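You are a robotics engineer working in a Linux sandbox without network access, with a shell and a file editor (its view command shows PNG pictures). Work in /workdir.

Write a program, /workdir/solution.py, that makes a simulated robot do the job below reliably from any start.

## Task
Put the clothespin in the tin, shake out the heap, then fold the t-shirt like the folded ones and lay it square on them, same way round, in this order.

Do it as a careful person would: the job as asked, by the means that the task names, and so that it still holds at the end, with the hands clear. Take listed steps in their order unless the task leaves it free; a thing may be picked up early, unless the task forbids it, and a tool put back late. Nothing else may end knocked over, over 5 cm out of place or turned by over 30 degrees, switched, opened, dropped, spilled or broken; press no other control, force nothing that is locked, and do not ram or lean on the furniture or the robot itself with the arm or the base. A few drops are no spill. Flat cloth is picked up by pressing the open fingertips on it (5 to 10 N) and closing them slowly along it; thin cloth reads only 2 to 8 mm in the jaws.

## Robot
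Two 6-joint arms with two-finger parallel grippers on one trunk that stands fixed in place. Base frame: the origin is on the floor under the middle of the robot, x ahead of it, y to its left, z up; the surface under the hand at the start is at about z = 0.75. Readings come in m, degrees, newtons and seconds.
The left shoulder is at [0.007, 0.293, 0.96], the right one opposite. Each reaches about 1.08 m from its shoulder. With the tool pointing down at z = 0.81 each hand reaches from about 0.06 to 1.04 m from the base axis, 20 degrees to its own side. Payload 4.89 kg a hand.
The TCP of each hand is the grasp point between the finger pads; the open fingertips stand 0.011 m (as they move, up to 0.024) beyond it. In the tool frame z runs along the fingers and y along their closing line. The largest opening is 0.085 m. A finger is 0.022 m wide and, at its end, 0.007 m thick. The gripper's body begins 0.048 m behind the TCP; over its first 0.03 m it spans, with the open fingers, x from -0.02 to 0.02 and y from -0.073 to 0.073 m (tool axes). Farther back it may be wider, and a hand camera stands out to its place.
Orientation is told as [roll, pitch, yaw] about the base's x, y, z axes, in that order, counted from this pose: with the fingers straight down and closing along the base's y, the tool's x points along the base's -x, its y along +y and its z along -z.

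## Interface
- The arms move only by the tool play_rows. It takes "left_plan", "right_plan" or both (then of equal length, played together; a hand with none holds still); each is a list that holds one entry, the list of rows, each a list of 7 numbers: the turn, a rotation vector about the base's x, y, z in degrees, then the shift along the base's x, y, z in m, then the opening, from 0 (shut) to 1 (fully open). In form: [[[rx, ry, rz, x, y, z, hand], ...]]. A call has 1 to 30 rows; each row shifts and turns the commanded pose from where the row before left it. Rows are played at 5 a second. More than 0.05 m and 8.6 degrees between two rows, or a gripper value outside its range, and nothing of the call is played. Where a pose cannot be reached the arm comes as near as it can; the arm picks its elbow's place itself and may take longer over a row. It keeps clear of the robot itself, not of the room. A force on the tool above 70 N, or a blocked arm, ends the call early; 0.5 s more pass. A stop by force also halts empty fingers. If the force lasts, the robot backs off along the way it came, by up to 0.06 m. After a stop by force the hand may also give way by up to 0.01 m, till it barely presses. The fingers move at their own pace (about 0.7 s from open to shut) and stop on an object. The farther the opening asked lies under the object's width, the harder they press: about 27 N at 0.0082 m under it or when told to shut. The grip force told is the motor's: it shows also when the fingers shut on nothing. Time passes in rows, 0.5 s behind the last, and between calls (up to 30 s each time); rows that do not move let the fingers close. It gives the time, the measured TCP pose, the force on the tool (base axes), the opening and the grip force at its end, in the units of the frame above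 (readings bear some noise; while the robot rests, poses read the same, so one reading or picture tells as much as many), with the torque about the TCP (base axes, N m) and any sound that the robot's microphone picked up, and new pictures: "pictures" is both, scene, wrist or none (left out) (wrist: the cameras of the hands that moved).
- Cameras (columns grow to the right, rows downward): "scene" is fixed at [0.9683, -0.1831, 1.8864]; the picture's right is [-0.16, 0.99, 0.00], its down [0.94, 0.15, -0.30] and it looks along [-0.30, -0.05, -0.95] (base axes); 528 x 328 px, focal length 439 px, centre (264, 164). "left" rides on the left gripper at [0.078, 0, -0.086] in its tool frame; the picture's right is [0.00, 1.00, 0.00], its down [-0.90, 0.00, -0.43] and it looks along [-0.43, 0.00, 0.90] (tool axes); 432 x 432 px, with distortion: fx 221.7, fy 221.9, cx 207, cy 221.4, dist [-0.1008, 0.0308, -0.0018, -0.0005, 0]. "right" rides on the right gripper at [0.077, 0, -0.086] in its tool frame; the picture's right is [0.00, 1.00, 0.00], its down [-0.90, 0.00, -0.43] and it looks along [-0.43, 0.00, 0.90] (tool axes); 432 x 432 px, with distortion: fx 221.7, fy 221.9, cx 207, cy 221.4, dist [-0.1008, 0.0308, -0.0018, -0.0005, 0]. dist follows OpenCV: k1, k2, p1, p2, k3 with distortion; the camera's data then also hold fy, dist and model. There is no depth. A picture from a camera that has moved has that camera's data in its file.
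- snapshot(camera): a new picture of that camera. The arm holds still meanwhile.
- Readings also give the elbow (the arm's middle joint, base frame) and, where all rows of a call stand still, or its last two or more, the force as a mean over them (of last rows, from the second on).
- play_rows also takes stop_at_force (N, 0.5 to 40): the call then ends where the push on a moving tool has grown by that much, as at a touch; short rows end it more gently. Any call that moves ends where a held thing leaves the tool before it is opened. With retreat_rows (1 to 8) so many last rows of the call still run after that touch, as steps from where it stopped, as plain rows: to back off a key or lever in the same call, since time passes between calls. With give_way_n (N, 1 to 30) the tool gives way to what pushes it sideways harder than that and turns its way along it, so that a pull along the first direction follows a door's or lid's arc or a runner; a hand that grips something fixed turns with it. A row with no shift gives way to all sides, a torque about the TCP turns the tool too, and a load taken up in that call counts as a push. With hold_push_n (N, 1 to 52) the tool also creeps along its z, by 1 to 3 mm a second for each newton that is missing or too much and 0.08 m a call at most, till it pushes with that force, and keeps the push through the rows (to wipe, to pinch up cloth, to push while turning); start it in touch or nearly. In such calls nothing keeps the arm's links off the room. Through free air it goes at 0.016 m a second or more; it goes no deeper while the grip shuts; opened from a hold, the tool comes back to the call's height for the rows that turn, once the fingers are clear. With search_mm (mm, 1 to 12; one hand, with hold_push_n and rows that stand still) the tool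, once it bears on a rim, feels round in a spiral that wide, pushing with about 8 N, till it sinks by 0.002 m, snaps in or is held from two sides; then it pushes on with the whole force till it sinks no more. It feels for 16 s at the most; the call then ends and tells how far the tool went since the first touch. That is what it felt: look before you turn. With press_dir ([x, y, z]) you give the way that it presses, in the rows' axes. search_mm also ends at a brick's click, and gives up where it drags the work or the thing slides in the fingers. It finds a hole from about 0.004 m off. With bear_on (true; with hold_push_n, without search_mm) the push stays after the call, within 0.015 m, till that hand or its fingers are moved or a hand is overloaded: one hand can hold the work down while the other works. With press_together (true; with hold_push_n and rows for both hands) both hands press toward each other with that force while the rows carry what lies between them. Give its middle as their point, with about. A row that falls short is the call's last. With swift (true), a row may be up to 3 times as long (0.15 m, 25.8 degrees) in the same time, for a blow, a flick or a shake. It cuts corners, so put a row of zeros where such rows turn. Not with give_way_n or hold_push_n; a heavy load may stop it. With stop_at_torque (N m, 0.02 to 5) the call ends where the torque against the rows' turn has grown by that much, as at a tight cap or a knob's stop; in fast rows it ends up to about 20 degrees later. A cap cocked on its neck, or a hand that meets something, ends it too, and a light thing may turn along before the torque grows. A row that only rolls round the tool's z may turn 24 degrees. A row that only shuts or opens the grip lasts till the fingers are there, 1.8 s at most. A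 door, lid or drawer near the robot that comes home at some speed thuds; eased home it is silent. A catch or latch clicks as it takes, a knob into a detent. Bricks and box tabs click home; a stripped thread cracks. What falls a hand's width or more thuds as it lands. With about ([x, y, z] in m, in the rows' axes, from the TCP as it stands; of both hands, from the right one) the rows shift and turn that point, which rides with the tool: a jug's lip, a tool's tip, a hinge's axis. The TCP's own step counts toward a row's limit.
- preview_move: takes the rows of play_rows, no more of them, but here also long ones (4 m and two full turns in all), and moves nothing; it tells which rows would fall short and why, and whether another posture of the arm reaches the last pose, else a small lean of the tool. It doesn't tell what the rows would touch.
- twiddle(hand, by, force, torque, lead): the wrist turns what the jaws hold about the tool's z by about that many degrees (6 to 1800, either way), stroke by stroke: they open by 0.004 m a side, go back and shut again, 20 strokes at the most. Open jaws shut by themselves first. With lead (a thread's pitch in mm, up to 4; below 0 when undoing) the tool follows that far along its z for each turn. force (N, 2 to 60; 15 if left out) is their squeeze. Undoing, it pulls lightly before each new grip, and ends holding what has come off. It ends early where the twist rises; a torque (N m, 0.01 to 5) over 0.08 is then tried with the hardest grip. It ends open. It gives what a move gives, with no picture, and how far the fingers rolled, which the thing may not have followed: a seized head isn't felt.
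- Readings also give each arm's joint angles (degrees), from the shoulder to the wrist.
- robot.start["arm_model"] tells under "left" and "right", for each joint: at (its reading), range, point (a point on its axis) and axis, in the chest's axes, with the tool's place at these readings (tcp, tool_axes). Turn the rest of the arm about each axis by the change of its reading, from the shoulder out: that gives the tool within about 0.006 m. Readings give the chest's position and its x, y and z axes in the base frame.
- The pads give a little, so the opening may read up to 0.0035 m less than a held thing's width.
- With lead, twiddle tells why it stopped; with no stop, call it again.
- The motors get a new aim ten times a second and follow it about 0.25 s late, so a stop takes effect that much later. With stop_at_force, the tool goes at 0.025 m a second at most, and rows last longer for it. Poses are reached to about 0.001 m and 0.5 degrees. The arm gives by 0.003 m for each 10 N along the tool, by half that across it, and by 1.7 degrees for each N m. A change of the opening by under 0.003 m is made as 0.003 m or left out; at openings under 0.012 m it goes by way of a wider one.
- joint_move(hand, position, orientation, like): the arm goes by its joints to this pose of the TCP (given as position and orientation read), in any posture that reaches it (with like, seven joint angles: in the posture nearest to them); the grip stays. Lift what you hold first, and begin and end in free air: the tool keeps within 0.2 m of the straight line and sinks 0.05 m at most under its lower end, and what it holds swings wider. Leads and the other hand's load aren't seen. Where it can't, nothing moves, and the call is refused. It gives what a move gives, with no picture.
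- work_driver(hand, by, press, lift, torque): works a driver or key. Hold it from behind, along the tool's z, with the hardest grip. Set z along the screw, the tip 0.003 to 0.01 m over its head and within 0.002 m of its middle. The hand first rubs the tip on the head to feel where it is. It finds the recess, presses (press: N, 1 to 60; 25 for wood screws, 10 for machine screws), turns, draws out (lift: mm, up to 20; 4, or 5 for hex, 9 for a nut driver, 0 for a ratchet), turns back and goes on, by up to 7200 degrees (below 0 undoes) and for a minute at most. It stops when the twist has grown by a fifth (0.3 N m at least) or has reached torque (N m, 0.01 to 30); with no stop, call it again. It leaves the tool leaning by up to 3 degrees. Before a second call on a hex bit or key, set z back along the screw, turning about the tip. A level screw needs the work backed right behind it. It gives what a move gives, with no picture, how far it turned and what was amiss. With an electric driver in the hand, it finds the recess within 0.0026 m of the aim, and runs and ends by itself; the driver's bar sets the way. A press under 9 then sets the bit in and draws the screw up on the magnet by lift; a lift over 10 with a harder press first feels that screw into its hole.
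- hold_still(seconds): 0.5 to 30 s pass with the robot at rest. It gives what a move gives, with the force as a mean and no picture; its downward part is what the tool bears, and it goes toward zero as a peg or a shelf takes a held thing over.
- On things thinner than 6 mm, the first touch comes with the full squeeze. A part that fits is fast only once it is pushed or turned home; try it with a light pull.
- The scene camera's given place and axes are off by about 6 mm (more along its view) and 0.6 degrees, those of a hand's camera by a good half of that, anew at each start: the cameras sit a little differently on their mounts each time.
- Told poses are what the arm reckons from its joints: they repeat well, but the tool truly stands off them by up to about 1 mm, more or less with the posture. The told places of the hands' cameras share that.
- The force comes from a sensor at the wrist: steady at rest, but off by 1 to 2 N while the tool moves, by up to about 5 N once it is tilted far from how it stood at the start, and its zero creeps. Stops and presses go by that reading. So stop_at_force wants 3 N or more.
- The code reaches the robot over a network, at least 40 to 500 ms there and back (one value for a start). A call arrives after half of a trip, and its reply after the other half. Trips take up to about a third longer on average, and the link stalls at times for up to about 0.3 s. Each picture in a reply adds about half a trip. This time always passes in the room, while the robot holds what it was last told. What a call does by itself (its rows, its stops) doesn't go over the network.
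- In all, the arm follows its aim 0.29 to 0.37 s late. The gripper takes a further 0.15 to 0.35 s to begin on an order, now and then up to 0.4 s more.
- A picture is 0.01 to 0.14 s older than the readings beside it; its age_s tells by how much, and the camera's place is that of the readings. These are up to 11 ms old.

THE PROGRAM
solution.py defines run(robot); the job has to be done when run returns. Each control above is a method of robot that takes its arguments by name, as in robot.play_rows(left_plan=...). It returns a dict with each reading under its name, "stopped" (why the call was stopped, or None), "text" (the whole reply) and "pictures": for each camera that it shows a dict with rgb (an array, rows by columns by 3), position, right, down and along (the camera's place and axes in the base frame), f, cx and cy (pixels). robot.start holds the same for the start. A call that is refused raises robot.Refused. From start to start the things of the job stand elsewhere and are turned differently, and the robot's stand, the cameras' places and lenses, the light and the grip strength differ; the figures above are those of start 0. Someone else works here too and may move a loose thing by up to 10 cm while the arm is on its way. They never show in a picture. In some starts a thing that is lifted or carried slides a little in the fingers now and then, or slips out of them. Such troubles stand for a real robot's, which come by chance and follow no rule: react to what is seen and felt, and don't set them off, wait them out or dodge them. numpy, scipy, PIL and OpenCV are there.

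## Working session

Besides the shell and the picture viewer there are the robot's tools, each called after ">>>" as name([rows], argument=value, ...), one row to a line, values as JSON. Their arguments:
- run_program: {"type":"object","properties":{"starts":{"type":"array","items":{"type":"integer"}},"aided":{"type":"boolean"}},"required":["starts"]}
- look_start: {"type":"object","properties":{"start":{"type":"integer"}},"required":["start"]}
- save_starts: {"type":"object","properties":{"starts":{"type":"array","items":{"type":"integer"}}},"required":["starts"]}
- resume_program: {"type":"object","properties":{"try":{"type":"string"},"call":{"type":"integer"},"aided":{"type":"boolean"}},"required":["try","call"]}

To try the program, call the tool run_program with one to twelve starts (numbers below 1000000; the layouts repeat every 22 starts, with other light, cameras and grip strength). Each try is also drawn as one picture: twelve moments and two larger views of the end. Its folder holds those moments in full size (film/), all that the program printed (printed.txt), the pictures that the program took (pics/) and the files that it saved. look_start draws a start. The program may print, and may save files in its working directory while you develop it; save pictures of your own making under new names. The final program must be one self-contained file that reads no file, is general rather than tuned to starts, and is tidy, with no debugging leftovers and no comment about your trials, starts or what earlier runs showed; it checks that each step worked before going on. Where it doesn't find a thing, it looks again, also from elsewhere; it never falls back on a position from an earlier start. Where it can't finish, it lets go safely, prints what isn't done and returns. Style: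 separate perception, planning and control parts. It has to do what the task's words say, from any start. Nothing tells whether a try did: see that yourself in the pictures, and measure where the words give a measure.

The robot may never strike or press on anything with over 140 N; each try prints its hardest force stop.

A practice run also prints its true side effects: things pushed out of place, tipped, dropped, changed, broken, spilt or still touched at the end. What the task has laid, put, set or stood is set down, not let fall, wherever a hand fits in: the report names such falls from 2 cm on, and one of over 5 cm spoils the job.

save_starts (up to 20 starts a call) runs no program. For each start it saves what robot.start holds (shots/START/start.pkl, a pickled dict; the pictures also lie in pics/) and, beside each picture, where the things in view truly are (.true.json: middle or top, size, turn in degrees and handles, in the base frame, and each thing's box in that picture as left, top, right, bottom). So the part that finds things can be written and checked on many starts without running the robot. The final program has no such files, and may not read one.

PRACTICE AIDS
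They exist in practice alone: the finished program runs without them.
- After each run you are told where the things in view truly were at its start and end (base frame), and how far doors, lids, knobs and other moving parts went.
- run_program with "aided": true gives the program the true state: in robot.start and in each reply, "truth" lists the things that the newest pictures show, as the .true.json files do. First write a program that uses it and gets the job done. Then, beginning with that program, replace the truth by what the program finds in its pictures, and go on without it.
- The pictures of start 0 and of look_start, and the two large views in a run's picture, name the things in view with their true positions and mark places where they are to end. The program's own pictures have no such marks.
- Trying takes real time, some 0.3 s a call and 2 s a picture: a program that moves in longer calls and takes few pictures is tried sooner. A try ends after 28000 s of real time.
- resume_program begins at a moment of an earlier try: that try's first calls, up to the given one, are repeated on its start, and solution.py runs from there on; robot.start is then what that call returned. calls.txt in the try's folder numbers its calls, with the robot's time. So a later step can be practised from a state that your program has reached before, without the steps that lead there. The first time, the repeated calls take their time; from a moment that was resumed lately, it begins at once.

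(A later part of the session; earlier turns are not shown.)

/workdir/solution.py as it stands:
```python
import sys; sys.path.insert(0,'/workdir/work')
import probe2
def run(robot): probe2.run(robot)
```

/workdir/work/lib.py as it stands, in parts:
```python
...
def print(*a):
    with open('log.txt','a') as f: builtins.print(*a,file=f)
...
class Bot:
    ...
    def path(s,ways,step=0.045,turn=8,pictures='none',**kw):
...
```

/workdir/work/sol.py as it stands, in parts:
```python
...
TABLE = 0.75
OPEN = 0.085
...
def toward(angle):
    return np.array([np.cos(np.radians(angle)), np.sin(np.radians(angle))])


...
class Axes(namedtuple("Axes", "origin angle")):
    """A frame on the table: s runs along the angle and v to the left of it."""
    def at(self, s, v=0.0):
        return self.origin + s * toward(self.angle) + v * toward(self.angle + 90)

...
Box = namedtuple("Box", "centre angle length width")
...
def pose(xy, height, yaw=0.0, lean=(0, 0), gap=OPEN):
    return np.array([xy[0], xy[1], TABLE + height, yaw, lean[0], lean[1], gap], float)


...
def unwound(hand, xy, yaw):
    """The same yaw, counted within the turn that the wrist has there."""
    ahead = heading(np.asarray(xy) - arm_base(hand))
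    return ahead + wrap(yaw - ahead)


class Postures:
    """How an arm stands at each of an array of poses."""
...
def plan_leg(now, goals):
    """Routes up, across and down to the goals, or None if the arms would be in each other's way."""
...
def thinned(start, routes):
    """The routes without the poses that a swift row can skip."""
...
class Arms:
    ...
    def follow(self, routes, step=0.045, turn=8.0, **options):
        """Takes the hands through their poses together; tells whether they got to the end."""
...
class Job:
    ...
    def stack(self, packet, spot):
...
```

```bash
cd /workdir; sed -n 900,1400p work/sol.py
```

```text
    def rows(self, routes, step, turn):
        """Each hand's poses from where it was sent, cut into steps, and the rows between them."""
        paths = {hand: [self.sent[hand]] for hand in routes}
        for stage in zip(*routes.values()):
            changes = [abs(end - paths[hand][-1]) for hand, end in zip(routes, stage)]
            angle = max(np.linalg.norm(change[3:6]) for change in changes)
            shift = max(np.linalg.norm(change[:3]) + 0.2 * change[GAP] for change in changes)
            count = max(1, int(np.ceil(max(angle / turn, (shift + 0.0004 * angle) / step))))
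            for hand, end in zip(routes, stage):
                paths[hand].extend(straight(paths[hand][-1], end, count))
        rows = {}
        for hand, path in paths.items():
            path = np.array(path)
            tcp, turns = tool_frames(path)
            rows[hand] = np.c_[(turns[1:] * turns[:-1].inv()).as_rotvec(degrees=True),
                               np.diff(tcp, axis=0), np.clip(path[1:, GAP] / OPEN, 0, 1)]
        return paths, rows

    def previews_well(self, routes):
        """Whether the robot's own preview finds every pose of the routes in reach."""
        rows = self.rows(routes, 1.0, 150)[1]
        plans = {hand + "_plan": [hand_rows[:30].tolist()] for hand, hand_rows in rows.items()}
        return "fall short" not in self.robot.preview_move(**plans)["text"]

    def first_in_reach(self, plans):
        """The moves of the first plan that previews well, or None."""
        for _, moves in plans:
            routes = {hand: [rest_pose(hand), move.hover, move.shut, *move.carry, *move.leave[-2:]]
                      for hand, move in moves.items()}
            for hand, route in list(routes.items()):
                away = waiting_pose(OTHER[hand], moves[hand])
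                routes.setdefault(OTHER[hand], [rest_pose(OTHER[hand])] + [away] * len(route[1:]))
            if self.previews_well(routes):
                return moves
        return None

    def follow(self, routes, step=0.045, turn=8.0, **options):
        """Takes the hands through their poses together; tells whether they got to the end."""
        paths, rows = self.rows(routes, step, turn)
        if step > 0.05:
            options["swift"] = True
        for first in range(0, max(map(len, rows.values())), 30):
            plans = {hand + "_plan": [r[first:first + 30].tolist()] for hand, r in rows.items()}
            self.reply = self.robot.play_rows(**plans, pictures="none", **options)
            arrived = not self.reply["stopped"]
            for hand, path in paths.items():
                aim = path[min(first + 30, len(path) - 1)]
                now = self.measured(hand, aim[GAP])
                arrived &= distance(now[:3], aim[:3]) < 0.015
                pressing = arrived and self.force(hand)[2] > 2.5
                self.sent[hand] = aim if pressing else now
            if not arrived:
                return False
        return True

    def travel(self, goals):
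        """Takes both empty hands through free air to their goals."""
        for _ in range(3):
            for legs in itertools.islice(plan_travel(self.sent, goals), 12):
                now, routes = dict(self.sent), {hand: [] for hand in SIDE}
                for leg in legs:
                    leg = thinned(now, leg)
                    count = max(map(len, leg.values()))
                    for hand in SIDE:
                        routes[hand].extend(leg.get(hand, [now[hand]] * count))
                        now[hand] = routes[hand][-1]
                if self.previews_well(routes):
                    if self.follow(routes, 0.12, 22):
                        return
                    break
        raise Trouble("the hands cannot get there")

    def look(self, target, height, hands=SIDE):
        plan = plan_look(target, height, hands)
        if not plan:
            raise Trouble("no camera gets a view of the spot")
        hand, goal = plan
        self.travel({hand: goal, OTHER[hand]: rest_pose(OTHER[hand], target)})
        return self.view(hand)

    def feel_height(self, spot):
        """Touches down on the spot and gives its height over the table."""
        poses = np.array([pose(spot, height) for height in (0.11, 0)])
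        hand = min(SIDE, key=lambda hand: (eased(hand, poses) is None,
                                           distance(spot, arm_base(hand))))
        above, below = nudged(hand, poses)
        self.travel({hand: above, OTHER[hand]: rest_pose(OTHER[hand], spot)})
        self.follow({hand: [below]}, stop_at_force=4)
        height = self.measured(hand, OPEN)[2] - TABLE
        self.follow({hand: [above]})
        return height

    def slide(self, hand, poses):
        """Presses the open fingertips on the cloth and takes it along through the poses."""
        self.travel({hand: moved(poses[0], up=0.08),
                     OTHER[hand]: rest_pose(OTHER[hand], poses[0])})
        self.follow({hand: [moved(poses[0], up=up) for up in (0.02, 0.008, 0.002)]})
        up = 0.002 + np.clip((self.force(hand)[2] - 10) * GIVE, -0.006, 0.015)
        self.follow({hand: moved(poses, up=up)})
        self.follow({hand: [moved(self.sent[hand], up=0.08)]})

    def holds(self, hand):
        return self.opening(hand) > 0.0012

    def pinch(self, moves):
        """Presses the open fingertips on the cloth and sweeps the outer one in."""
        goals = {hand: move.hover for hand, move in moves.items()}
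        for hand, move in moves.items():
            goals.setdefault(OTHER[hand], waiting_pose(OTHER[hand], move))
        self.travel(goals)
        if not all(shows_edge(self.view(hand), move.grip) for hand, move in moves.items()):
            raise Trouble("the cloth is no longer where it was")
        empty = dict(moves)
        for attempt in range(3):
            inward = {hand: -0.004 * attempt * toward(move.grip.heading)
                      for hand, move in empty.items()}
            self.follow({hand: [moved(move.touch, inward[hand], up) for up in (0.015, 0.005, 0)]
                         for hand, move in empty.items()})
            routes = {}
            for hand, move in empty.items():
                up = np.clip((self.force(hand)[2] - 6.5 - 2 * attempt) * GIVE, -0.003, 0.01)
                routes[hand] = straight(moved(move.touch, inward[hand], up),
                                        moved(move.shut, inward[hand], up + 0.001), 3)
            self.follow(routes)
            empty = {hand: move for hand, move in empty.items() if not self.holds(hand)}
            if not empty:
                return
            self.follow({hand: [moved(move.shut, up=0.02), moved(move.touch, up=0.02)]
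                         for hand, move in empty.items()})
        raise Trouble("the fingers do not get hold of the cloth")

    def carry(self, routes, step=0.04, **options):
        if not self.follow(routes, step, **options) or not all(map(self.holds, routes)):
            raise Trouble("the cloth slipped or the hands were held up")

    def pull_taut(self):
        """Parts the hands till the cloth between them pulls, then eases off; gives the span."""
        way = toward(heading(self.sent["left"] - self.sent["right"]))
        more = (0.52 - distance(self.sent["left"][:2], self.sent["right"][:2])) / 2
        self.follow({hand: [moved(self.sent[hand], SIDE[hand] * more * way)] for hand in SIDE},
                    stop_at_force=4)
        self.carry({hand: [moved(self.sent[hand], -SIDE[hand] * 0.01 * way)] for hand in SIDE})
        return distance(self.sent["left"][:2], self.sent["right"][:2])

    def shake(self, strokes):
        """Shakes the hanging cloth; the strokes are (forward, upward) from where the hands are."""
        way = toward(heading(self.sent["left"] - self.sent["right"]) - 90)
        self.carry({hand: nudged(hand, [moved(self.sent[hand], s * way, up) for s, up in strokes])
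                    for hand in SIDE}, 0.145, turn=22)

    def let_go(self):
        """Sets down whatever the hands hold and lifts them clear."""
        full = [hand for hand in SIDE if self.sent[hand][GAP] == 0 and self.holds(hand)]
        if full:
            self.follow({hand: [moved(self.sent[hand], up=TABLE + 0.015 - self.sent[hand][2])]
                         for hand in full}, stop_at_force=6)
        self.follow({hand: [moved(self.sent[hand], up=0.003, gap=0.04)] * 2
                     + [raised(self.sent[hand], 0.04)] for hand in SIDE})


# ----------------------------------------------------------------------------------------- job

class Job:
    LOOKOUTS = [(0.6, 0.0), (0.6, -0.45), (0.6, 0.45), (0.4, -0.3), (0.4, 0.6), (0.85, -0.3),
                (0.85, 0.3), (0.7, -0.75), (0.7, 0.75), (0.4, 0.1)]

    def __init__(self, robot):
        self.arms = Arms(robot)
        self.views = [View(picture, self.arms.opening(camera) if camera in SIDE else None)
                      for camera, picture in robot.start["pictures"].items()]
        self.shirt_at = None
        self.hangs = 0

    def locate(self, name, finder, height, near=None, colour=None):
        """Finds a thing and measures it from above; gives what was found and that view."""
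        def middle(found):
            return found.centre if isinstance(found, Box) else found.mean(0)

        def sightings():
            if near is not None:
                yield near
            recent = self.views[:-7:-1]
            lookouts = ([self.look(np.array(spot), 0.55)] for spot in self.LOOKOUTS)
            for views in itertools.chain([recent], lookouts):
                for view in views:
                    found = finder(view, view.middle(), 0.7)
                    if found is not None:
                        yield middle(found)
                for view in views if colour else ():
                    yield from (spot for spot in glimpses(view, *colour)
                                if all(distance(spot, other) > 0.1 for other in tried))

        tried = []
        for spot in sightings():
            tried.append(spot)
            for rise in (0, 0.1):
                if not plan_look(spot, height + rise):
                    break
                view = self.look(spot, height + rise)
                found = finder(view, spot, 0.42)
                if found is not None and (rise or distance(middle(found), spot) < 0.08):
                    return found, view
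                spot = spot if found is None else middle(found)
        raise Trouble(name + " is nowhere to be seen")

    def look(self, spot, height):
        self.views.append(self.arms.look(spot, height))
        return self.views[-1]

    def see_peg(self, near=None):
        return self.locate("the clothespin", find_peg, 0.33, near)[0]

    def see_tin(self, near=None):
        return self.locate("the tin", find_tin, 0.33, near, (Chart.tin, 0.003))

    def see_pile(self, near=None):
        return self.locate("the pile", find_pile, 0.38, near, (Chart.pile, 0.012))[0]

    def see_shirt(self, height=0.52, level=0.002):
        points, view = self.locate("the t-shirt", functools.partial(find_shirt, height=level),
                                   height, self.shirt_at, (Chart.shirt, 0.01))
        self.shirt_at = points.mean(0)
        return points, view

    def attempt(self, step, tries):
        """Repeats a step till it gives a result; after trouble the hands let go first."""
        reason = "it does not work out"
        for _ in range(tries):
            try:
                result = step()
                if result:
                    return result
            except (Trouble, self.arms.robot.Refused) as trouble:
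                print("trouble:", trouble)
                reason = trouble
                self.arms.let_go()
        raise Trouble(reason)

    def put_peg_in_tin(self):
        arms = self.arms
        tin, view = self.see_tin()
        if shows_peg_in(view, tin):
            return True
        peg = self.see_peg()
        for _ in range(4):
            hand, take, put = plan_peg(peg, tin)
            arms.travel({hand: moved(take, up=0.09, gap=OPEN),
                         OTHER[hand]: rest_pose(OTHER[hand], peg.centre)})
            expected, peg = peg, find_peg(arms.view(hand), peg.centre, 0.2)
            if peg is None:
                peg = self.see_peg(expected.centre)
            elif distance(peg.centre, expected.centre) < 0.015:
                break
        else:
            raise Trouble("the clothespin does not stay in its place")
        take[:2] = peg.centre
        arms.follow({hand: [moved(take, up=0.025)]})
        arms.follow({hand: [take]}, stop_at_force=8)
        arms.follow({hand: [moved(take, gap=0)]})
        if not 0.01 < arms.opening(hand) < 0.025:
            raise Trouble("the fingers missed the clothespin")
        arms.carry({hand: nudged(hand, [moved(take, up=0.055, gap=0), moved(put, up=0.2)])})
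        tin = find_tin(arms.view(hand), tin.centre, 0.25) or tin
        put[:2] = tin.centre
        put[YAW] += wrap(tin.angle - put[YAW], 180)
        arms.carry({hand: [moved(put, up=0.06), moved(put, up=0.035)]})
        arms.follow({hand: [moved(put, up=-0.002)]}, stop_at_force=5)
        arms.follow({hand: [moved(arms.sent[hand], gap=0.032)]})
        arms.follow({hand: [moved(put, up=0.08, gap=0.032)]})
        tin, view = self.see_tin(tin.centre)
        return shows_peg_in(view, tin)

    def survey(self):
        """Measures the pile and maps the free table between it and the heap."""
        first = len(self.views)
        self.pile = self.see_pile()
        self.pile_top = self.arms.feel_height(self.pile.centre)
        print("pile", self.pile, self.pile_top)
        self.see_shirt(0.45)
        between = self.shirt_at + np.outer((0.6, 0.3), self.pile.centre - self.shirt_at)
        for spot in between:
            self.look(spot + (0.2, 0), 0.5)
        self.floorplan = Floorplan(self.views[first:], between.mean(0))

    def hang_and_lay(self, moves, strokes):
        arms = self.arms
        arms.pinch(moves)
        arms.carry({hand: move.carry[:HANG + 1] for hand, move in moves.items()})
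        left, right = (moves[hand].carry[-1, :2] for hand in SIDE)
        taut = arms.pull_taut() - distance(left, right)
        arms.shake(strokes)

        def parted(hand, poses, wider):
            shift = np.multiply.outer(toward(heading(left - right)), SIDE[hand] * wider / 2)
            return nudged(hand, poses + np.pad(shift.T, ((0, 0), (0, 5))))

        lays = {hand: move.carry[HANG + 1:] for hand, move in moves.items()}
        wider = np.full(len(lays["left"]), taut)
        wider[-1] = min(taut, 0.03)
        arms.carry({hand: parted(hand, lay, wider) for hand, lay in lays.items()}, 0.048)
        self.shirt_at = np.mean([lay[[-3, -1], :2] for lay in lays.values()], (0, 1))
        arms.follow({hand: parted(hand, move.leave, wider[-1:]) for hand, move in moves.items()})

    def move_cloth(self, plans, step=0.035):
        moves = self.arms.first_in_reach(plans)
        if not moves:
            raise Trouble("the hands do not reach the cloth")
        self.arms.pinch(moves)
        self.arms.carry({hand: move.carry for hand, move in moves.items()}, step)
        self.arms.follow({hand: move.leave for hand, move in moves.items()})

    def open_out(self):
        """Gives the shirt's axes and points if it lies flat on its face; else works toward that."""
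        points, view = self.see_shirt()
        found = find_hem(points)
        if found:
            hem, *corners = found
            body = fit_box(points, hem.angle, (0.08, 0.52))
            face_up = lies_flat(points, body, 0.9) and shows_print(view, points)
            print("body", body, "area", area(points), face_up)
            if not face_up and lies_flat(points, body, 0.98 - 0.01 * max(self.hangs - 2, 0)):
                return Axes(body.centre, body.angle), points
            plans = plan_hang_by_hem(hem, corners, face_up, self.floorplan)
        else:
            print("no hem", area(points))
            ends = far_ends(points)
            if self.hangs >= 2:
                ends[self.hangs % 2] = third_end(points, ends)
            plans = plan_hang_by_ends(points, ends, self.floorplan)
        moves = self.arms.first_in_reach(plans)
        if moves:
            self.hangs += 1
            self.hang_and_lay(moves, BOUNCE if found else FLAP)
        else:
            self.move_cloth(plan_tug(points, self.floorplan))
        return None

    def fold(self):
        body, points = self.attempt(self.open_out, 8)
        half_width = self.pile.width / 2 + 0.005
        for side in (1, -1):
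            for _ in range(3):
                self.move_cloth(plan_side_fold(points, body, side, half_width))
                points, _ = self.see_shirt(level=0.008)
                if np.percentile(side * body.local(points)[1], 99.7) < half_width + 0.014:
                    break
            else:
                raise Trouble("a side does not stay folded")
        strip = fit_box(points, body.angle)
        print("strip", strip)
        self.move_cloth(plan_cross_fold(points, strip, self.pile.length + 0.012))
        self.shirt_at = Axes(strip.centre, strip.angle).at(-0.12)
        return self.see_packet(strip.angle + 180), Axes(strip.centre, strip.angle).at(-0.03)

    def see_packet(self, angle, level=0.0):
        points, _ = self.see_shirt(0.4, level + 0.015)
        packet = fit_box(points, angle)
        print("packet", packet, "fill", area(points) / packet.length / packet.width)
        return packet

    def stack(self, packet, spot):
        goal = Axes(spot, self.pile.angle)
        if VARIANT[0] == "twist":
            self.arms.slide(*plan_twist(packet, goal))
        else:
            self.move_cloth(plan_swing(packet, goal), 0.03)
        self.shirt_at = spot
        packet = self.see_packet(goal.angle)
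        pile = self.see_pile(self.pile.centre)
        print("pile", pile)
        self.move_cloth(plan_stacking(packet, pile, self.pile_top), 0.03)
        self.shirt_at = pile.centre
        self.see_packet(pile.angle, self.pile_top)


def run(robot):
    job = Job(robot)
    job.attempt(job.put_peg_in_tin, 4)
    job.survey()
    job.stack(*job.fold())
    job.arms.travel({hand: rest_pose(hand) for hand in SIDE})
```

```bash
cd /workdir; cat work/exp.py; echo -----; cat work/harness.py; echo ----; cat work/wrap_exp.py work/wrap_sol.py; cat work/queue.txt work/variants.txt; echo ---; cat work/plantest.py; cat work/q.sh; cat work/seq.py; cat work/zoom.py; cat work/sh.py; cat work/ed.py
```

```text
import sol, numpy as np, os, json, fcntl, cv2
from sol import *
def take():
    with open('/workdir/work/queue.txt','r+') as f:
        fcntl.flock(f,fcntl.LOCK_EX); L=f.read().strip().split('\n'); f.seek(0); f.truncate(); f.write('\n'.join(L[1:])+'\n')
    return L[0]
shots=[]
def snap(arms,cam):
    im=arms.robot.snapshot(camera=cam)['pictures'][cam]['rgb']; shots.append(cv2.resize(im[:,:,::-1],(432,432))); cv2.imwrite('shots.png',np.hstack(shots))
def watch(arms,target,z,frm):
    opts=[]
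    for a in range(-60,61,10):
      for lean in(80,70,60,50):
        for d in(0.25,0.3,0.2,0.36):
          for yo in(0,180,90,-90):
            way=toward(frm+a); xy=target+d*way
            p=pose(xy,z-TABLE+d/np.tan(np.radians(lean)),unwound('left',xy,frm+a+yo),-way*lean,OPEN)
            opts.append((abs(a)/30+(80-lean)/20+abs(d-0.25)*10+abs(yo)/200,p))
    for c,p in sorted(opts,key=lambda o:o[0]):
        if not Postures('left',p[None]).fits[0]: continue
        r=plan_travel(arms.sent,{'left':p})
        if r: arms.follow(arms.thinned(r),0.12,22); return
def transfer(arms,packet,pile,gv=0.0,head=0,depth=0.04,hang=0.245,side=True,end_lean=32,turn_sign=-1,top=0.042,**k):
    """gv: across offset of edge point; head: heading off the fold normal"""
    S,T=Axes(packet.centre,packet.angle),Axes(pile.centre,pile.angle)
    edge=np.array([-packet.length/2,gv]); out=toward(180+head); g=edge-depth*out
    grip=Grip(S.at(*g),packet.angle+180+head,depth,(0,),0.002)
    turn=wrap(pile.angle-packet.angle); 
    plans=[]
    for turn in turn+np.array([0,360,-360]):
        if abs(turn)>270: continue
        back=-toward(grip.heading); back2=-toward(grip.heading+turn); goal=T.at(*(g+0.008*out)); f=hang/0.245
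        lift=[pose(grip.point+s*back*f,h*f,grip.heading,gap=0) for s,h in((0.015,0.055),(0.065,0.125),(0.1,0.29))]
        lay=[pose(goal+s*f*back2,top+(h*f if s else h),grip.heading+turn,l*back2*end_lean/32,0) for s,h,l in((0.21,0.245,0),(0.21,0.195,0),(0.135,0.14,10),(0.045,0.06,22),(0,0.02,32))]
        poses=np.vstack([lift,straight(lift[-1],lay[0],8),lay[1:]])
        plans.append(plan_pinches([(grip,Route(poses,np.zeros(len(poses))))],[('right',)]))
    import heapq
    moves=arms.first_in_reach(heapq.merge(*plans,key=lambda p:p[0])); m=moves['right']
    arms.pinch(moves)
    arms.carry({'right':m.carry[:3]},0.035)
    watch(arms,m.carry[2,:2],0.92,75); snap(arms,'left')
    arms.carry({'right':m.carry[3:11]},0.035)
    watch(arms,np.array([0.62,-0.45]),0.92,100); snap(arms,'left')
    arms.carry({'right':m.carry[11:13]},0.035); snap(arms,'left')
    arms.carry({'right':m.carry[13:]},0.035); snap(arms,'left')
    arms.release({'right':m.carry},0.045)
def run(robot):
    line=take(); sol.print('variant',line); arms=Arms(robot)
    packet=Box(np.array([0.53,-0.14]),183.0,0.2165,0.1835); pile=Box(np.array([0.552,-0.514]),7.5,0.214,0.177)
    eval(line)
    v=arms.look(pile.centre,0.36,['right']); shots.append(v.picture['rgb'][:,:,::-1]); cv2.imwrite('shots.png',np.hstack(shots))
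    p=find_shirt(v,pile.centre,0.4,0.06); sol.print('laid',fit_box(p,pile.angle),len(p)*9e-6)
def tr2(arms,packet,pile,lift,lay,depth=0.04,top=0.042,off=0.0,look=True,step=0.035,cut=-2):
    """lift/lay: (s,h,lean); s>0 toward the collar, from the grip point"""
    import heapq
    S,T=Axes(packet.centre,packet.angle),Axes(pile.centre,pile.angle)
    grip=Grip(S.at(depth-packet.length/2),packet.angle+180,depth,(0,),0.002)
    plans=[]
    for turn in wrap(pile.angle-packet.angle)+np.array([0,360,-360]):
        if abs(turn)>270: continue
        a,b=toward(packet.angle),toward(pile.angle); goal=T.at(depth-0.008-packet.length/2+off)
        up=[pose(grip.point+s*a,h,grip.heading,l*a,0) for s,h,l in lift]
        dn=[pose(goal+s*b+sum(v)*toward(pile.angle+90),top+h,grip.heading+turn,l*b,0) for s,h,l,*v in lay]
        mid=straight(up[-1],dn[0],8)
        for p in mid: p[LEAN]=np.hypot(*up[-1][LEAN])*toward(p[YAW]+180)
        poses=np.vstack([up,mid[:-1],dn])
        plans.append(plan_pinches([(grip,Route(poses,np.zeros(len(poses))))],[('right',)]))
    moves=arms.first_in_reach(heapq.merge(*plans,key=lambda p:p[0])); m=moves['right']; n=len(lift)
    sol.print(np.hypot(*m.carry[:,LEAN].T).round())
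    arms.pinch(moves)
    arms.carry({'right':m.carry[:n]},step)
    arms.carry({'right':m.carry[n:n+8]},step)
    if look: watch(arms,np.array([0.62,-0.45]),0.92,100); snap(arms,'left')
    arms.carry({'right':m.carry[n+8:cut]},step); look and snap(arms,'left')
    arms.carry({'right':m.carry[cut:]},step); look and snap(arms,'left')
    arms.release({'right':m.carry},0.045)
def top(arms,at):
    v=arms.look(at,0.36,['right']); shots.append(v.picture['rgb'][:,:,::-1]); cv2.imwrite('shots.png',np.hstack(shots))
    p=find_shirt(v,at,0.4,0.015); return p
def twist(arms,packet,force=10,by=-180,gap=0.08):
    y0=packet.angle-90
    p=pose(packet.centre,0.0,y0,gap=gap)
    arms.travel({'right':moved(p,up=0.06),'left':rest_pose('left')})
    arms.follow({'right':[moved(p,up=0.02)]}); arms.follow({'right':[moved(p,up=-0.01)]},stop_at_force=force)
    q=arms.sent['right'].copy(); q[YAW]+=by
    arms.follow({'right':[q]},turn=8); arms.follow({'right':[moved(q,up=0.08)]})
    b=fit_box(top(arms,packet.centre),packet.angle+by); sol.print('twisted',b); return b
def drag(arms,packet,pile,h=0.085,lean=30,depth=0.035,along=0.0,step=0.035):
    S=Axes(packet.centre,packet.angle); sg=1 if toward(packet.angle+90)[1]<0 else -1
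    grip=Grip(S.at(along,sg*(packet.width/2-depth)),packet.angle+sg*90,depth,(0,),0.002)
    T=Axes(pile.centre,pile.angle); goal=T.at(along*np.sign(toward(packet.angle)[0]),-(packet.width/2-depth+0.008)); yaw=grip.heading+wrap(pile.angle-90-grip.heading)
    b=toward(pile.angle+90)
    poses=[pose(grip.point+0.01*toward(grip.heading),0.04,grip.heading,-lean/2*toward(grip.heading),0)]+[pose(goal+s*b,z,yaw,lean*b,0) for s,z in((0.24,h),(0.15,h),(0.1,h),(0.04,0.042+0.035),(0,0.042+0.022))]
    moves=arms.first_in_reach(plan_pinches([(grip,Route(np.array(poses),np.zeros(6)))],[('right',)])); m=moves['right']
    arms.pinch(moves)
    for a,c in((0,2),(2,3),(3,4),(4,6)):
        arms.carry({'right':m.carry[a:c]},step)
        if a==0: watch(arms,np.array([0.52,-0.3]),0.84,40)
        snap(arms,'left')
    arms.release({'right':m.carry},0.045)
def uturn(arms,packet,pile,h=0.095,lean=10,depth=0.04,ell=0.13,low=0.03,second=90,step=0.03,tw=False):
    S=Axes(packet.centre,packet.angle); T=Axes(pile.centre,pile.angle); a=packet.length/2-depth
    grip=Grip(S.at(-a),packet.angle+180,depth,(0,),0.002); a+=0.008
    h0=wrap(grip.heading); grip=grip._replace(heading=h0)
    def P(axle,hd,z,l=lean): return pose(axle+ell*toward(hd),z,hd,-l*toward(hd),0)
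    A0=S.at(ell-a); hend=pile.angle-180; hmid=pile.angle-90
    A1=T.at(ell-a) if second else T.at(0,ell-a)
    hd=heading(A1-A0); hd=hmid+wrap(hd-hmid)
    poses=[P(A0,x,low) for x in np.linspace(h0,hd,5)]
    way=toward(hd); edge=distance(A0,A1)
    d=(T.local(A0+ell*way)[1]-0.09)     # room before the pile
    poses+=[P(A0+way*max(0,d-0.09),hd,h),P(A0+way*(d+0.03),hd,h),P(A0+way*(d+0.1),hd,0.042+low+0.01),P(A1,hd,0.042+low)]
    n=len(poses)
    if second: poses+=[P(A1,x,0.042+low) for x in np.linspace(hd,hend,5)[1:]]
    poses.append(moved(poses[-1],0.006*toward(poses[-1][YAW]),0.02-low)); poses[-1][LEAN]=-30*toward(poses[-1][YAW])
    moves=arms.first_in_reach(plan_pinches([(grip,Route(np.array(poses),np.zeros(len(poses))))],[('right',)])); m=moves['right']
    arms.pinch(moves)
    arms.carry({'right':m.carry[:6]},step); watch(arms,np.array([0.55,-0.38]),0.83,30); snap(arms,'left')
    arms.carry({'right':m.carry[6:7]},step); snap(arms,'left')
    arms.carry({'right':m.carry[7:n]},step); snap(arms,'left')
    arms.carry({'right':m.carry[n:]},step)
    arms.release({'right':m.carry},0.045)
    if tw:
        v=arms.look(pile.centre,0.36,['right']); shots.append(v.picture['rgb'][:,:,::-1])
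        b=fit_box(find_shirt(v,pile.centre,0.4,0.06),pile.angle+90); sol.print('across',b)
        p=pose(b.centre,0.042,b.angle+90,gap=0.08); p[YAW]=wrap(p[YAW],180)
        arms.travel({'right':moved(p,up=0.06)})
        arms.follow({'right':[moved(p,up=0.02)]}); arms.follow({'right':[moved(p,up=-0.01)]},stop_at_force=10)
        q=arms.sent['right'].copy(); q[YAW]+=1.05*wrap(pile.angle-b.angle); q[:2]=pile.centre
        arms.follow({'right':[q]}); arms.follow({'right':[moved(q,up=0.08)]})
def twist2(arms,packet,pile,force=10,gap=0.08,across=0):
    by=wrap(pile.angle-packet.angle)*1.04; T=Axes(pile.centre,pile.angle)
    p=pose(packet.centre,0.0,wrap(packet.angle+90+across,180),gap=gap)
    if abs(p[YAW]+by)>120: p[YAW]-=180*np.sign(p[YAW]+by)
    arms.travel({'right':moved(p,up=0.06),'left':rest_pose('left')})
    arms.follow({'right':[moved(p,up=0.012),moved(p,up=0.001)]})
    p=moved(p,up=0.001+(arms.force('right')[2]-force)*0.00043)
    q=p.copy(); q[YAW]+=by; q[:2]=T.at(0,T.local(packet.centre)[1])
    arms.follow({'right':[p,q]},turn=8); arms.follow({'right':[moved(q,up=0.08)]})
    b=fit_box(top(arms,q[:2]),pile.angle); sol.print('twisted',b); return b
def sideturn(arms,packet,pile,h=0.11,lean=-10,depth=0.042,along=-0.005,ell=0.14,low=0.022,step=0.03):
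    S=Axes(packet.centre,packet.angle); T=Axes(pile.centre,pile.angle); a=packet.width/2-depth
    grip=Grip(S.at(along,-a),wrap(packet.angle-90),depth,(0,),0.002); a+=0.008; h0=grip.heading; h1=pile.angle-90
    def P(axle,hd,z,l=lean): return pose(axle+ell*toward(hd),z,hd,-l*toward(hd),0)
    A0=S.at(along,ell-a); v=max(T.local(A0)[1],0.09+0.14+ell); A1=T.at(along,v)
    poses=[P(A0+(A1-A0)*t,h0+(h1-h0)*t,low,0) for t in np.linspace(0,1,9)]
    poses+=[pose(T.at(along,s-a),z,h1,-lean*toward(h1),0) for s,z in((0.22,h),(0.15,h),(0.09,h),(0.035,0.042+0.04),(0,0.042+0.022))]
    m=arms.first_in_reach(plan_pinches([(grip,Route(np.array(poses),np.zeros(len(poses))))],[('right',)]))['right']
    arms.pinch({'right':m})
    arms.carry({'right':m.carry[:5]},step); watch(arms,np.array([0.52,-0.25]),0.84,40); snap(arms,'left')
    for a,c in((5,9),(9,11),(11,14)):
        arms.carry({'right':m.carry[a:c]},step); snap(arms,'left')
    arms.release({'right':m.carry},0.045)
def lift(arms,prof,packet=None,pile=None,step=0.03,cuts=(10,11,12)):
    packet=packet or Box(np.array([0.667,-0.1105]),184.4,0.229,0.188); pile=pile or Box(np.array([0.74,-0.475]),5.8,0.212,0.174)
    sol.STACK_PROFILE=prof
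    m=arms.first_in_reach(plan_stacking(packet,pile,0.042))['right']
    arms.pinch({'right':m})
    arms.carry({'right':m.carry[:9]},step); watch(arms,pile.centre+(0,0.1),0.86,130); snap(arms,'left')
    for a,c in zip((9,)+cuts,cuts+(99,)):
        arms.carry({'right':m.carry[a:c]},step)
        if c<99: snap(arms,'left')
    arms.follow({'right':m.leave})
    return pile
def run(robot):
    line=take(); sol.print('variant',line); arms=Arms(robot)
    pile=eval(line)
    if pile is None: return
    v=arms.look(pile.centre,0.36,['right']); shots.append(v.picture['rgb'][:,:,::-1]); cv2.imwrite('shots.png',np.hstack(shots))
    p=find_shirt(v,pile.centre,0.4,0.06); sol.print('laid',fit_box(p,pile.angle),len(p)*9e-6)
def shk(arms,pats,lay=True):
    base={h:arms.sent[h].copy() for h in SIDE}
    for h in SIDE: base[h][GAP]=0; arms.sent[h][GAP]=0
    for pat in pats:
        R={}
        for h in SIDE:
            P=np.array([(0,0,0)]+list(pat),float)*[1,SIDE[h],1]; R[h+'_plan']=[np.c_[np.zeros((len(pat),3)),np.diff(P,axis=0),np.zeros(len(pat))].tolist()]
        arms.reply=arms.robot.play_rows(**R,swift=True,pictures='wrist')
        shots.append(cv2.resize(arms.robot.snapshot(camera='scene')['pictures']['scene']['rgb'][:,:,::-1],(432,432)))
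    if lay:
        arms.carry({h:[moved(base[h],(s,0),z-0.43) for s,z in((-0.1,0.33),(-0.09,0.26),(0.07,0.07),(0.22,0.02))] for h in SIDE},0.048)
        arms.follow({h:leaving([moved(arms.sent[h],(-0.1,0)),arms.sent[h]],0.04) for h in SIDE})
        v=arms.look(np.array([0.6,-0.12]),0.5,['right']); shots.append(v.picture['rgb'][:,:,::-1]); cv2.imwrite('shots.png',np.hstack(shots))
Z=(0,0,0)
V=[(0,0,0.05),(0,0,0.05),(0,0,-0.095),(0,0,-0.095)]*3+[Z]
H=[(0.07,0,0),(0.07,0,0),(-0.07,0,0),(-0.07,0,0)]*3+[Z]
IO=[(0,-0.1,0),(0,-0.1,0),Z,Z]*3
-----
import sys, time, os, traceback, builtins, re, shutil
import numpy as np
import sol
np.set_printoptions(suppress=True,precision=3,linewidth=200)
def log(*a):
    with open('log.txt','a') as f: builtins.print(*a,file=f)
def start_no():
    m=re.search(r'start(\d+)',os.getcwd()); return int(m.group(1)) if m else -1
class Proxy:
    def __init__(s,r): s._r=r; s._n=0; s.start=r.start; s.Refused=r.Refused; s._t0=time.time(); s.truth={}; s._seen={}
    def __getattr__(s,name):
        f=getattr(s._r,name)
        def call(**kw):
            t=time.time(); s._n+=1
            who='<'.join(fr.name for fr in traceback.extract_stack()[::-1][1:5] if fr.name not in('follow','<genexpr>','<lambda>','attempt','sightings'))
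            try: r=f(**kw)
            except s.Refused as e: log('#%d REFUSED'%s._n,who,e); raise
            if name=='play_rows':
                hs=[h for h in('left','right') if h+'_plan' in kw]
                log('#%d %.1f w%.0f n%d'%(s._n,r['t'],time.time()-t,len(kw[hs[0]+'_plan'][0])),who,*['%s %s %s F%s o%.4f'%(h[0].upper(),np.round(r[h+'_position'],3).tolist(),np.round(r[h+'_orientation']).astype(int).tolist(),r[h+'_force'],r[h+'_opening']) for h in hs],'STOP '+r['stopped'] if r['stopped'] else '')
                for l in r['text'].split('\n'):
                    if (':' not in l[:28] or 'reach' in l or l.startswith('sound')) and 'allow a turn' not in l and l.strip(): log('      >',l[:230])
            elif name=='preview_move': log('#%d preview w%.1f'%(s._n,time.time()-t),r['text'][:600].replace('\n',' | '))
            else: log('#%d'%s._n,name,kw,who)
            for x in r.get('truth') or []:
                k=x['name']
                if k=='folded t-shirt' and x['centre'][2]<0.77: continue
                s.truth[k]=x
                if k=='blue t-shirt': d=(x['own_corners'],'neck',x['neck'],'open',x['lies_open'],'top',x['top_z'],'box',x['corners'])
                elif k in('clothespin','tin','folded t-shirt'): d=(x['centre'],x['yaw'])
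                else: continue
                if s._seen.get(k)!=d: s._seen[k]=d; log('      T',k,*d)
            return r
        return call
def launch(robot,fn):
    shutil.copy('/workdir/work/sol.py','sol_copy.txt'); sol.print=lambda *a: log('  *',*a)
    p=Proxy(robot); log(time.ctime())
    try:
        for k,v in eval(open('/workdir/work/variants.txt').read()).get(start_no(),{}).items(): setattr(sol,k,v); log('  * set',k,v)
    except FileNotFoundError: pass
    try: fn(p)
    except Exception: log(traceback.format_exc())
    log('END',time.ctime(),'wall %.0f'%(time.time()-p._t0))
----
import sys; sys.path.insert(0,'/workdir/work')
import harness, exp
def run(robot): harness.launch(robot, exp.run)
import sys; sys.path.insert(0,'/workdir/work')
import harness, sol
def run(robot): harness.launch(robot, sol.run)

{133:dict(VARIANT=('twist','fold')), 152:dict(VARIANT=('fold','fold')), 157:dict(VARIANT=('twist','side')), 162:dict(VARIANT=('side','fold')),165:dict(VARIANT=('twist','fold')),141:dict(VARIANT=('side','side'))}
---
import sys; sys.path.insert(0,'/workdir/work')
import sol, pickle, numpy as np, time, cv2
from layouts import *
from clutter import things
from sol import *
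np.set_printoptions(suppress=True,precision=2,linewidth=200)
def poly_points(P):
    lo=P.min(0)-0.01; n=((P.max(0)+0.01-lo)/0.003).astype(int)
    m=cv2.fillPoly(np.zeros(n,np.uint8),[np.round((P-lo)/0.003)[:,::-1].astype(np.int32)],1)
    return np.argwhere(m)*0.003+lo
fixed={}
for s in range(22):
    e=np.array(edges(truth(s)))
    for (n,_),o in things(s).items():
        if n not in('blue t-shirt','folded t-shirt','tin','peg tin','clothespin'): fixed[(n,tuple(np.round((o-e).mean(0),2)))]=o-e
def rect(t):
    a=Axes(np.array(t.get('centre',t.get('top'))[:2]),t['yaw']); l,w=t['size'][0]/2+0.003,t['size'][1]/2+0.003
    return np.array([a.at(l,w),a.at(l,-w),a.at(-l,-w),a.at(-l,w)])
def floorplan(s):
    th=truth(s); e=np.array(edges(th)); f=Floorplan.__new__(Floorplan); c=e+[0.22,-0.5]
    t=np.arange(-0.65,0.65,0.004); xy=np.stack(np.meshgrid(c[0]+t,c[1]+t,indexing='ij'),-1)
    free=((xy[...,0]>e[0])&(xy[...,1]<e[1])&(xy[...,0]<e[0]+0.6)&(xy[...,1]>e[1]-1.25)).astype(np.uint8)
    th['folded t-shirt'].setdefault('size',[0.189,0.229])
    for o in [o+e for o in fixed.values()]+[rect(th['folded t-shirt']),rect(th['peg tin'])]:
        cv2.fillPoly(free,[np.round((o-xy[0,0])/0.004)[:,::-1].astype(np.int32)],0)
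    room=cv2.distanceTransform(free,cv2.DIST_L2,5)*0.004
    f.xy,f.step=xy[::2,::2],0.008; f.crowding=(np.clip(1-room/0.035,0,1)**2)[::2,::2]; return f,th,e
v=View(pickle.load(open('/workdir/shots/8/start.pkl','rb'))['pictures']['left'],0.085); heap8=find_shirt(v,[0.5,0.25],0.3)
def heap(th):
    def ax(t): A,B=np.array(t['own_corners'])[2:,:2]; return Axes(B,heading(A-B))
    s,w=ax(truth(8)['blue t-shirt']).local(heap8); return ax(th['blue t-shirt']).at(s[:,None],w[:,None])
def shape(site,half,other=None):
    return poly_points(np.array([site.at(s,v) for s,v in half]+[site.at(s,-v) for s,v in (other or half)[::-1]]))
FLAT=[(0,0.16),(0.25,0.16),(0.245,0.185),(0.3,0.222),(0.385,0.16),(0.417,0.06)]; STRIP=[(0,0.093),(0.41,0.093),(0.422,0.06)]
def first(p):
    for c,m in p: return m
def show(name,m):
    if not m: return name+':FAIL'
    return name+':'+'/'.join('%s%+.0f,l%.0f'%(h[0],wrap(heading(x.touch-x.shut)-x.grip.heading),np.hypot(*x.shut[4:6]))+',e%.0f'%np.hypot(*x.carry[:,4:6].T).max() for h,x in m.items())
def site_of(m,s):
    a,b=m['left'].carry[-1,:2],m['right'].carry[-1,:2]; ax=Axes((a+b)/2,heading(a-b)-90); return Axes(ax.at(-s),ax.angle)
if __name__=='__main__':
  for s in map(int,sys.argv[1:]) if len(sys.argv)>1 else range(22):
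    t0=time.time(); f,th,e=floorplan(s); out=[]
    pts=heap(th); m=first(plan_hang_by_ends(pts,far_ends(pts),f))
    if not m:
        out.append(show('tug',first(plan_tug(pts,f)))); site=choose_site(f,SLEEVE_OUTLINE,SLEEVE_SPOTS,0)[0]
    else: site=site_of(m,0.22); out.append(show('L1',m))
    out.append('%s%+.0f'%(site.origin-e,site.angle))
    hem,*cs=find_hem(shape(site,[(0,0.16),(0.15,0.16),(0.22,0.22),(0.24,0.16)]))
    m=first(plan_hang_by_hem(hem,cs,False,f))
    if m: site=site_of(m,0.03); out.append(show('L2',m)+' far%.2f'%site.local(m['left'].carry[5,:2])[0])
    else: out.append('L2:FAIL'); site=choose_site(f,FLAT_OUTLINE,FLAT_SPOTS,0)[0]
    out.append('%s%+.0f'%(site.origin-e,site.angle))
    for side in(1,-1): out.append(show('S%d'%side,first(plan_side_fold(shape(site,FLAT),site,side,0.093))))
    pts=shape(site,STRIP); out.append(show('X',first(plan_cross_fold(pts,fit_box(pts,site.angle),0.224))))
    T=th['folded t-shirt']; pile=Box(np.array(T['centre'][:2]),T['yaw']+90,0.213,0.177)
    pk=Box(site.at(0.083),site.angle+180,0.225,0.187); goal=Axes(site.at(0.18),pile.angle)
    try: out.append('tw:'+plan_twist(pk,goal)[0][0])
    except Trouble: out.append('tw:FAIL')
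    for V in (('side','side'),('fold','fold')):
        sol.VARIANT=V; out.append(show('W',first(plan_swing(pk,goal)))); out.append(show('T',first(plan_stacking(pk._replace(centre=goal.origin,angle=goal.angle),pile,0.042))))
    P=th['clothespin'];N=th['peg tin']
    h,a,b=plan_peg(Box(np.array(P['centre'][:2]),P['yaw'],0,0),Box(np.array(N['top'][:2]),N['yaw'],0,0)); out.append('peg:%s,l%.0f'%(h[0],np.hypot(*a[4:6])))
    print(s,*out,'%.0fs'%(time.time()-t0),flush=True)
#!/bin/bash
for d in "$@"; do for f in /workdir/runs/$d*/log.txt; do echo "== $(basename $(dirname $f))"; grep -v '^#\|^      T\|^  File\|^    [ a-z~^]*[a-z~^]\|^Traceback\|^Fri\|^Sat\|^$' $f | sed 's/np.float64//g; s/array//g; s/\(\.[0-9][0-9][0-9]\)[0-9]*/\1/g' | cut -c1-170; grep 'STOP' $f | grep -v 'pull_taut\|feel_h\|put_peg' | cut -c1-220; done; done
"seq.py run [first last]: the shirt as seen in each look"
import sys,glob,re; sys.path.insert(0,'/workdir/work')
from geo import *; from montage import montage; import sol
ims=[];lab=[]
half=0.3
for a in sys.argv[1:]:
    a,*rg=a.split(':'); d=glob.glob('/workdir/runs/'+a+'*')[0]; L=[]
    snaps=[l for l in open(d+'/log.txt') if 'snapshot' in l]
    fs=[f for f in sorted(glob.glob(d+'/pics/*.png')) if '/000_' not in f]
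    for f,l in zip(fs[-len(snaps):],snaps):
        if 'locate' not in l: continue
        p=load_pic(f)
        try: v=sol.View(p,0.085)
        except Exception: continue
        al=p['along']; c=(p['position']+al*(0.75-p['position'][2])/al[2])[:2]-(0.13,0)
        pts=sol.find_shirt(v,c,0.45)
        if pts is None or np.linalg.norm(pts.mean(0)-c)>0.25: continue
        c=np.round((pts.min(0)+pts.max(0))/2,2)
        L.append((ortho(p,c,half,0.002,0.755)[:,:,::-1].copy(),'%s %s %.2f %.2f'%(d[-3:],l.split()[0],*c)))
    L=L[slice(*[int(x) if x else None for x in rg])] if rg else L
    ims+=[x[0] for x in L]; lab+=[x[1] for x in L]
cv2.imwrite('/workdir/work/o.png',montage(ims,5,1,lab))
"zoom.py z png..."
import sys,glob; sys.path.insert(0,'/workdir/work')
from geo import *; from montage import montage; import sol
ims=[];lab=[]
for a in sys.argv[1:]:
    run,k,z=a.split(':'); z=float(z); f=sorted(glob.glob('/workdir/runs/'+run+'*/pics/*.png'))[int(k)]
    p=load_pic(f); v=sol.View(p,0.085); al=p['along']; c=(p['position']+al*(0.75-p['position'][2])/al[2])[:2]-(0.13,0)
    pts=sol.find_shirt(v,c,0.45,z); c=np.round((pts.min(0)+pts.max(0))/2,2) if pts is not None else c
    im=ortho(p,c,0.16,0.001,0.75+z)[:,:,::-1].copy(); im=np.clip(im*(190/np.percentile(im,90)),0,255).astype(np.uint8)
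    ims.append(im); lab.append('%s %s %.2f %.2f'%(run,k,*c))
cv2.imwrite('/workdir/work/o.png',montage(ims,min(5,len(ims)),1,lab))
import cv2,numpy as np,sys,glob
ims=[]
for d in sys.argv[1:]:
    d=glob.glob('/workdir/runs/'+d+'*')[0]; print(d,''.join(l[:200] for l in open(d+'/log.txt') if l[0]!='#' and not l.startswith('      T') and not l.startswith('Fri') and not l.startswith('Sat')),[l for l in open(d+'/log.txt') if 'T blue' in l][-1:])
    try: im=cv2.imread(d+'/shots.png'); ims.append(np.hstack([im[:300,k*432+66:k*432+396] for k in range(im.shape[1]//432)]))
    except Exception: pass
w=max(i.shape[1] for i in ims); cv2.imwrite('/workdir/work/o.png',np.vstack([np.pad(i,((0,0),(0,w-i.shape[1]),(0,0))) for i in ims]))
class Ed:
    def __init__(s,p='/workdir/work/sol.py'): s.p=p; s.s=open(p).read()
    def rep(s,a,b,n=1):
        assert s.s.count(a)>=1 and (n==0 or s.s.count(a)==n),(a,s.s.count(a))
        s.s=s.s.replace(a,b)
    def between(s,a,b,new):
        assert s.s.count(a)==1,(a,s.s.count(a))
        i=s.s.index(a); j=s.s.index(b,i) if b else len(s.s); s.s=s.s[:i]+new+s.s[j:]
    def save(s): open(s.p,'w').write(s.s)
```

```bash
cd /workdir; ls runs | tail -30; ls runs/036_start141; cat runs/036_start141/calls.txt | tail -40
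```

```text
018_start118
019_start118
020_start118
021_start118
022_start118
023_start118
024_start118
025_start118
026_start118
027_start118
028_start118
029_start118
030_start118
031_start118
032_start3
033_start111
033_start119
033_start130
033_start135
033_start140
033_start143
034_start143
035_start140
036_start133
036_start141
036_start152
036_start157
036_start162
036_start165
037_start8
calls.txt
film
film.png
log.txt
pics
printed.txt
sol_copy.txt
solution.py
86 176.8 s play_rows
87 178.3 s play_rows
88 182.3 s play_rows
89 184.4 s play_rows
90 189.7 s play_rows
91 190.1 s snapshot
92 191.1 s preview_move
93 194.8 s play_rows
94 195.1 s snapshot
95 195.6 s snapshot
96 197.5 s play_rows
97 199.0 s play_rows
98 201.8 s play_rows
99 203.4 s play_rows
100 205.5 s play_rows
101 210.4 s play_rows
102 212.6 s play_rows
103 215.3 s play_rows
104 215.7 s snapshot
105 217.1 s preview_move
106 219.9 s play_rows
107 220.2 s snapshot
108 222.1 s play_rows
109 224.8 s play_rows
110 231.0 s play_rows
111 233.1 s play_rows
112 235.3 s play_rows
113 235.6 s snapshot
114 237.8 s play_rows
115 238.1 s snapshot
116 238.9 s preview_move
117 241.8 s play_rows
118 242.1 s snapshot
119 244.0 s play_rows
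120 246.7 s play_rows
121 253.0 s play_rows
122 255.2 s play_rows
123 257.9 s play_rows
124 258.2 s snapshot
125 260.1 s play_rows
```

```bash
cd /workdir; cp work/exp.py work/exp_old.py; cat > work/exp.py <<'EOF'
import sol, numpy as np, os, json, fcntl, cv2
from sol import *
def take():
    with open('/workdir/work/queue.txt','r+') as f:
        fcntl.flock(f,fcntl.LOCK_EX); L=f.read().strip().split('\n'); f.seek(0); f.truncate(); f.write('\n'.join(L[1:])+'\n')
    return L[0]
shots=[]
def keep(im): shots.append(cv2.resize(im[:,:,::-1],(432,432))); cv2.imwrite('shots.png',np.hstack(shots))
def snap(arms,cam): keep(arms.robot.snapshot(camera=cam)['pictures'][cam]['rgb'])
def watch(arms,target,z,frm,hand='left'):
    opts=[]
    for a in range(-60,61,10):
      for lean in(80,70,60,50):
        for d in(0.25,0.3,0.2,0.36):
          for yo in(0,180,90,-90):
            way=toward(frm+a); xy=target+d*way
            p=pose(xy,z-TABLE+d/np.tan(np.radians(lean)),unwound(hand,xy,frm+a+yo),-way*lean,OPEN)
            opts.append((abs(a)/30+(80-lean)/20+abs(d-0.25)*10+abs(yo)/200,p))
    for c,p in sorted(opts,key=lambda o:o[0]):
        if not Postures(hand,p[None]).fits[0]: continue
        r=plan_leg(arms.sent,{hand:p})
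        if r: arms.follow(thinned(arms.sent,r),0.12,22); return
def j141(job):
    job.pile=Box(np.array([0.502,-0.068]),6,0.212,0.175); job.pile_top=0.040; job.shirt_at=np.array([0.542,0.273])
    return Box(np.array([0.542,0.273]),190.7,0.218,0.195)
def st(job,packet,**k):
    for n,v in k.items(): setattr(sol,n,v)
    job.stack(packet,Axes(packet.centre,packet.angle).at(-0.09))
    for v in job.views[-3:]: keep(v.picture['rgb'])
def run(robot):
    line=take(); sol.print('variant',line); job=Job(robot); arms=job.arms
    eval(line)
EOF
echo "st(job,j141(job))" > work/queue.txt; echo "{}" > work/variants.txt; cp work/wrap_exp.py solution.py; python3 -c "
import sys; sys.path.insert(0,'work'); import exp"; grep -n "#10[0-4] \|T blue" runs/036_start141/log.txt | tail -12 | cut -c1-400
```

```text
157:#102 212.6 w12 n6 move_cloth<fold<run L [0.389, 0.321, 0.893] [22, 2, -80] F[0.2, -1.3, 0.3] o0.0307 R [0.428, 0.184, 0.892] [27, -14, -54] F[1.4, 0.4, -2.0] o0.0307 
158:      T blue t-shirt [[0.466, 0.216, 0.762], [0.467, 0.301, 0.767], [0.557, 0.359, 0.768], [0.533, 0.209, 0.77]] neck [0.425, 0.272, 0.752] open 0.3 top 0.793 box [[0.653, 0.192, 0.772], [0.629, 0.387, 0.769], [0.42, 0.347, 0.766], [0.458, 0.167, 0.775]]
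159:#103 215.3 w4 n9 travel<look<look L [0.619, 0.276, 1.055] [0, 7, 0] F[0.0, -0.2, -0.3] o0.0851 R [0.52, -0.299, 1.061] [0, 0, 0] F[0.0, 0.3, -0.2] o0.0851 
160:#104 snapshot {'camera': 'left'} view<look<look<locate
166:      T blue t-shirt [[0.468, 0.218, 0.765], [0.468, 0.301, 0.767], [0.557, 0.359, 0.768], [0.535, 0.211, 0.763]] neck [0.425, 0.272, 0.752] open 0.29 top 0.793 box [[0.651, 0.19, 0.763], [0.629, 0.387, 0.769], [0.419, 0.347, 0.766], [0.464, 0.168, 0.777]]
168:      T blue t-shirt [[0.469, 0.221, 0.764], [0.466, 0.303, 0.768], [0.556, 0.36, 0.767], [0.533, 0.219, 0.76]] neck [0.425, 0.273, 0.752] open 0.27 top 0.794 box [[0.635, 0.198, 0.771], [0.629, 0.388, 0.768], [0.419, 0.35, 0.764], [0.475, 0.17, 0.777]]
170:      T blue t-shirt [[0.707, 0.313, 0.77], [0.669, 0.23, 0.765], [0.562, 0.226, 0.767], [0.658, 0.346, 0.762]] neck [0.72, 0.24, 0.752] open 0.27 top 0.803 box [[0.729, 0.354, 0.782], [0.586, 0.404, 0.775], [0.487, 0.243, 0.767], [0.69, 0.168, 0.768]]
172:      T blue t-shirt [[0.713, 0.314, 0.765], [0.67, 0.231, 0.765], [0.563, 0.226, 0.767], [0.657, 0.339, 0.763]] neck [0.721, 0.239, 0.752] open 0.29 top 0.796 box [[0.734, 0.357, 0.769], [0.582, 0.413, 0.762], [0.487, 0.242, 0.765], [0.69, 0.168, 0.767]]
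183:      T blue t-shirt [[0.713, 0.314, 0.765], [0.669, 0.231, 0.766], [0.563, 0.224, 0.766], [0.657, 0.339, 0.763]] neck [0.721, 0.239, 0.752] open 0.29 top 0.796 box [[0.734, 0.357, 0.769], [0.582, 0.413, 0.762], [0.488, 0.241, 0.768], [0.689, 0.168, 0.771]]
185:      T blue t-shirt [[0.714, 0.316, 0.766], [0.672, 0.237, 0.765], [0.572, 0.237, 0.778], [0.657, 0.341, 0.763]] neck [0.723, 0.242, 0.752] open 0.27 top 0.796 box [[0.736, 0.358, 0.768], [0.576, 0.414, 0.77], [0.496, 0.239, 0.772], [0.683, 0.174, 0.78]]
187:      T blue t-shirt [[0.573, 0.011, 0.802], [0.569, -0.121, 0.807], [0.474, -0.165, 0.832], [0.51, 0.011, 0.801]] neck [0.603, -0.091, 0.793] open 0.29 top 0.845 box [[0.6, -0.174, 0.81], [0.571, 0.046, 0.803], [0.395, 0.019, 0.804], [0.413, -0.175, 0.795]]
189:      T blue t-shirt [[0.574, 0.01, 0.802], [0.57, -0.123, 0.807], [0.474, -0.182, 0.817], [0.51, 0.01, 0.801]] neck [0.604, -0.092, 0.793] open 0.3 top 0.838 box [[0.603, -0.174, 0.802], [0.572, 0.045, 0.803], [0.395, 0.018, 0.802], [0.411, -0.177, 0.805]]
```

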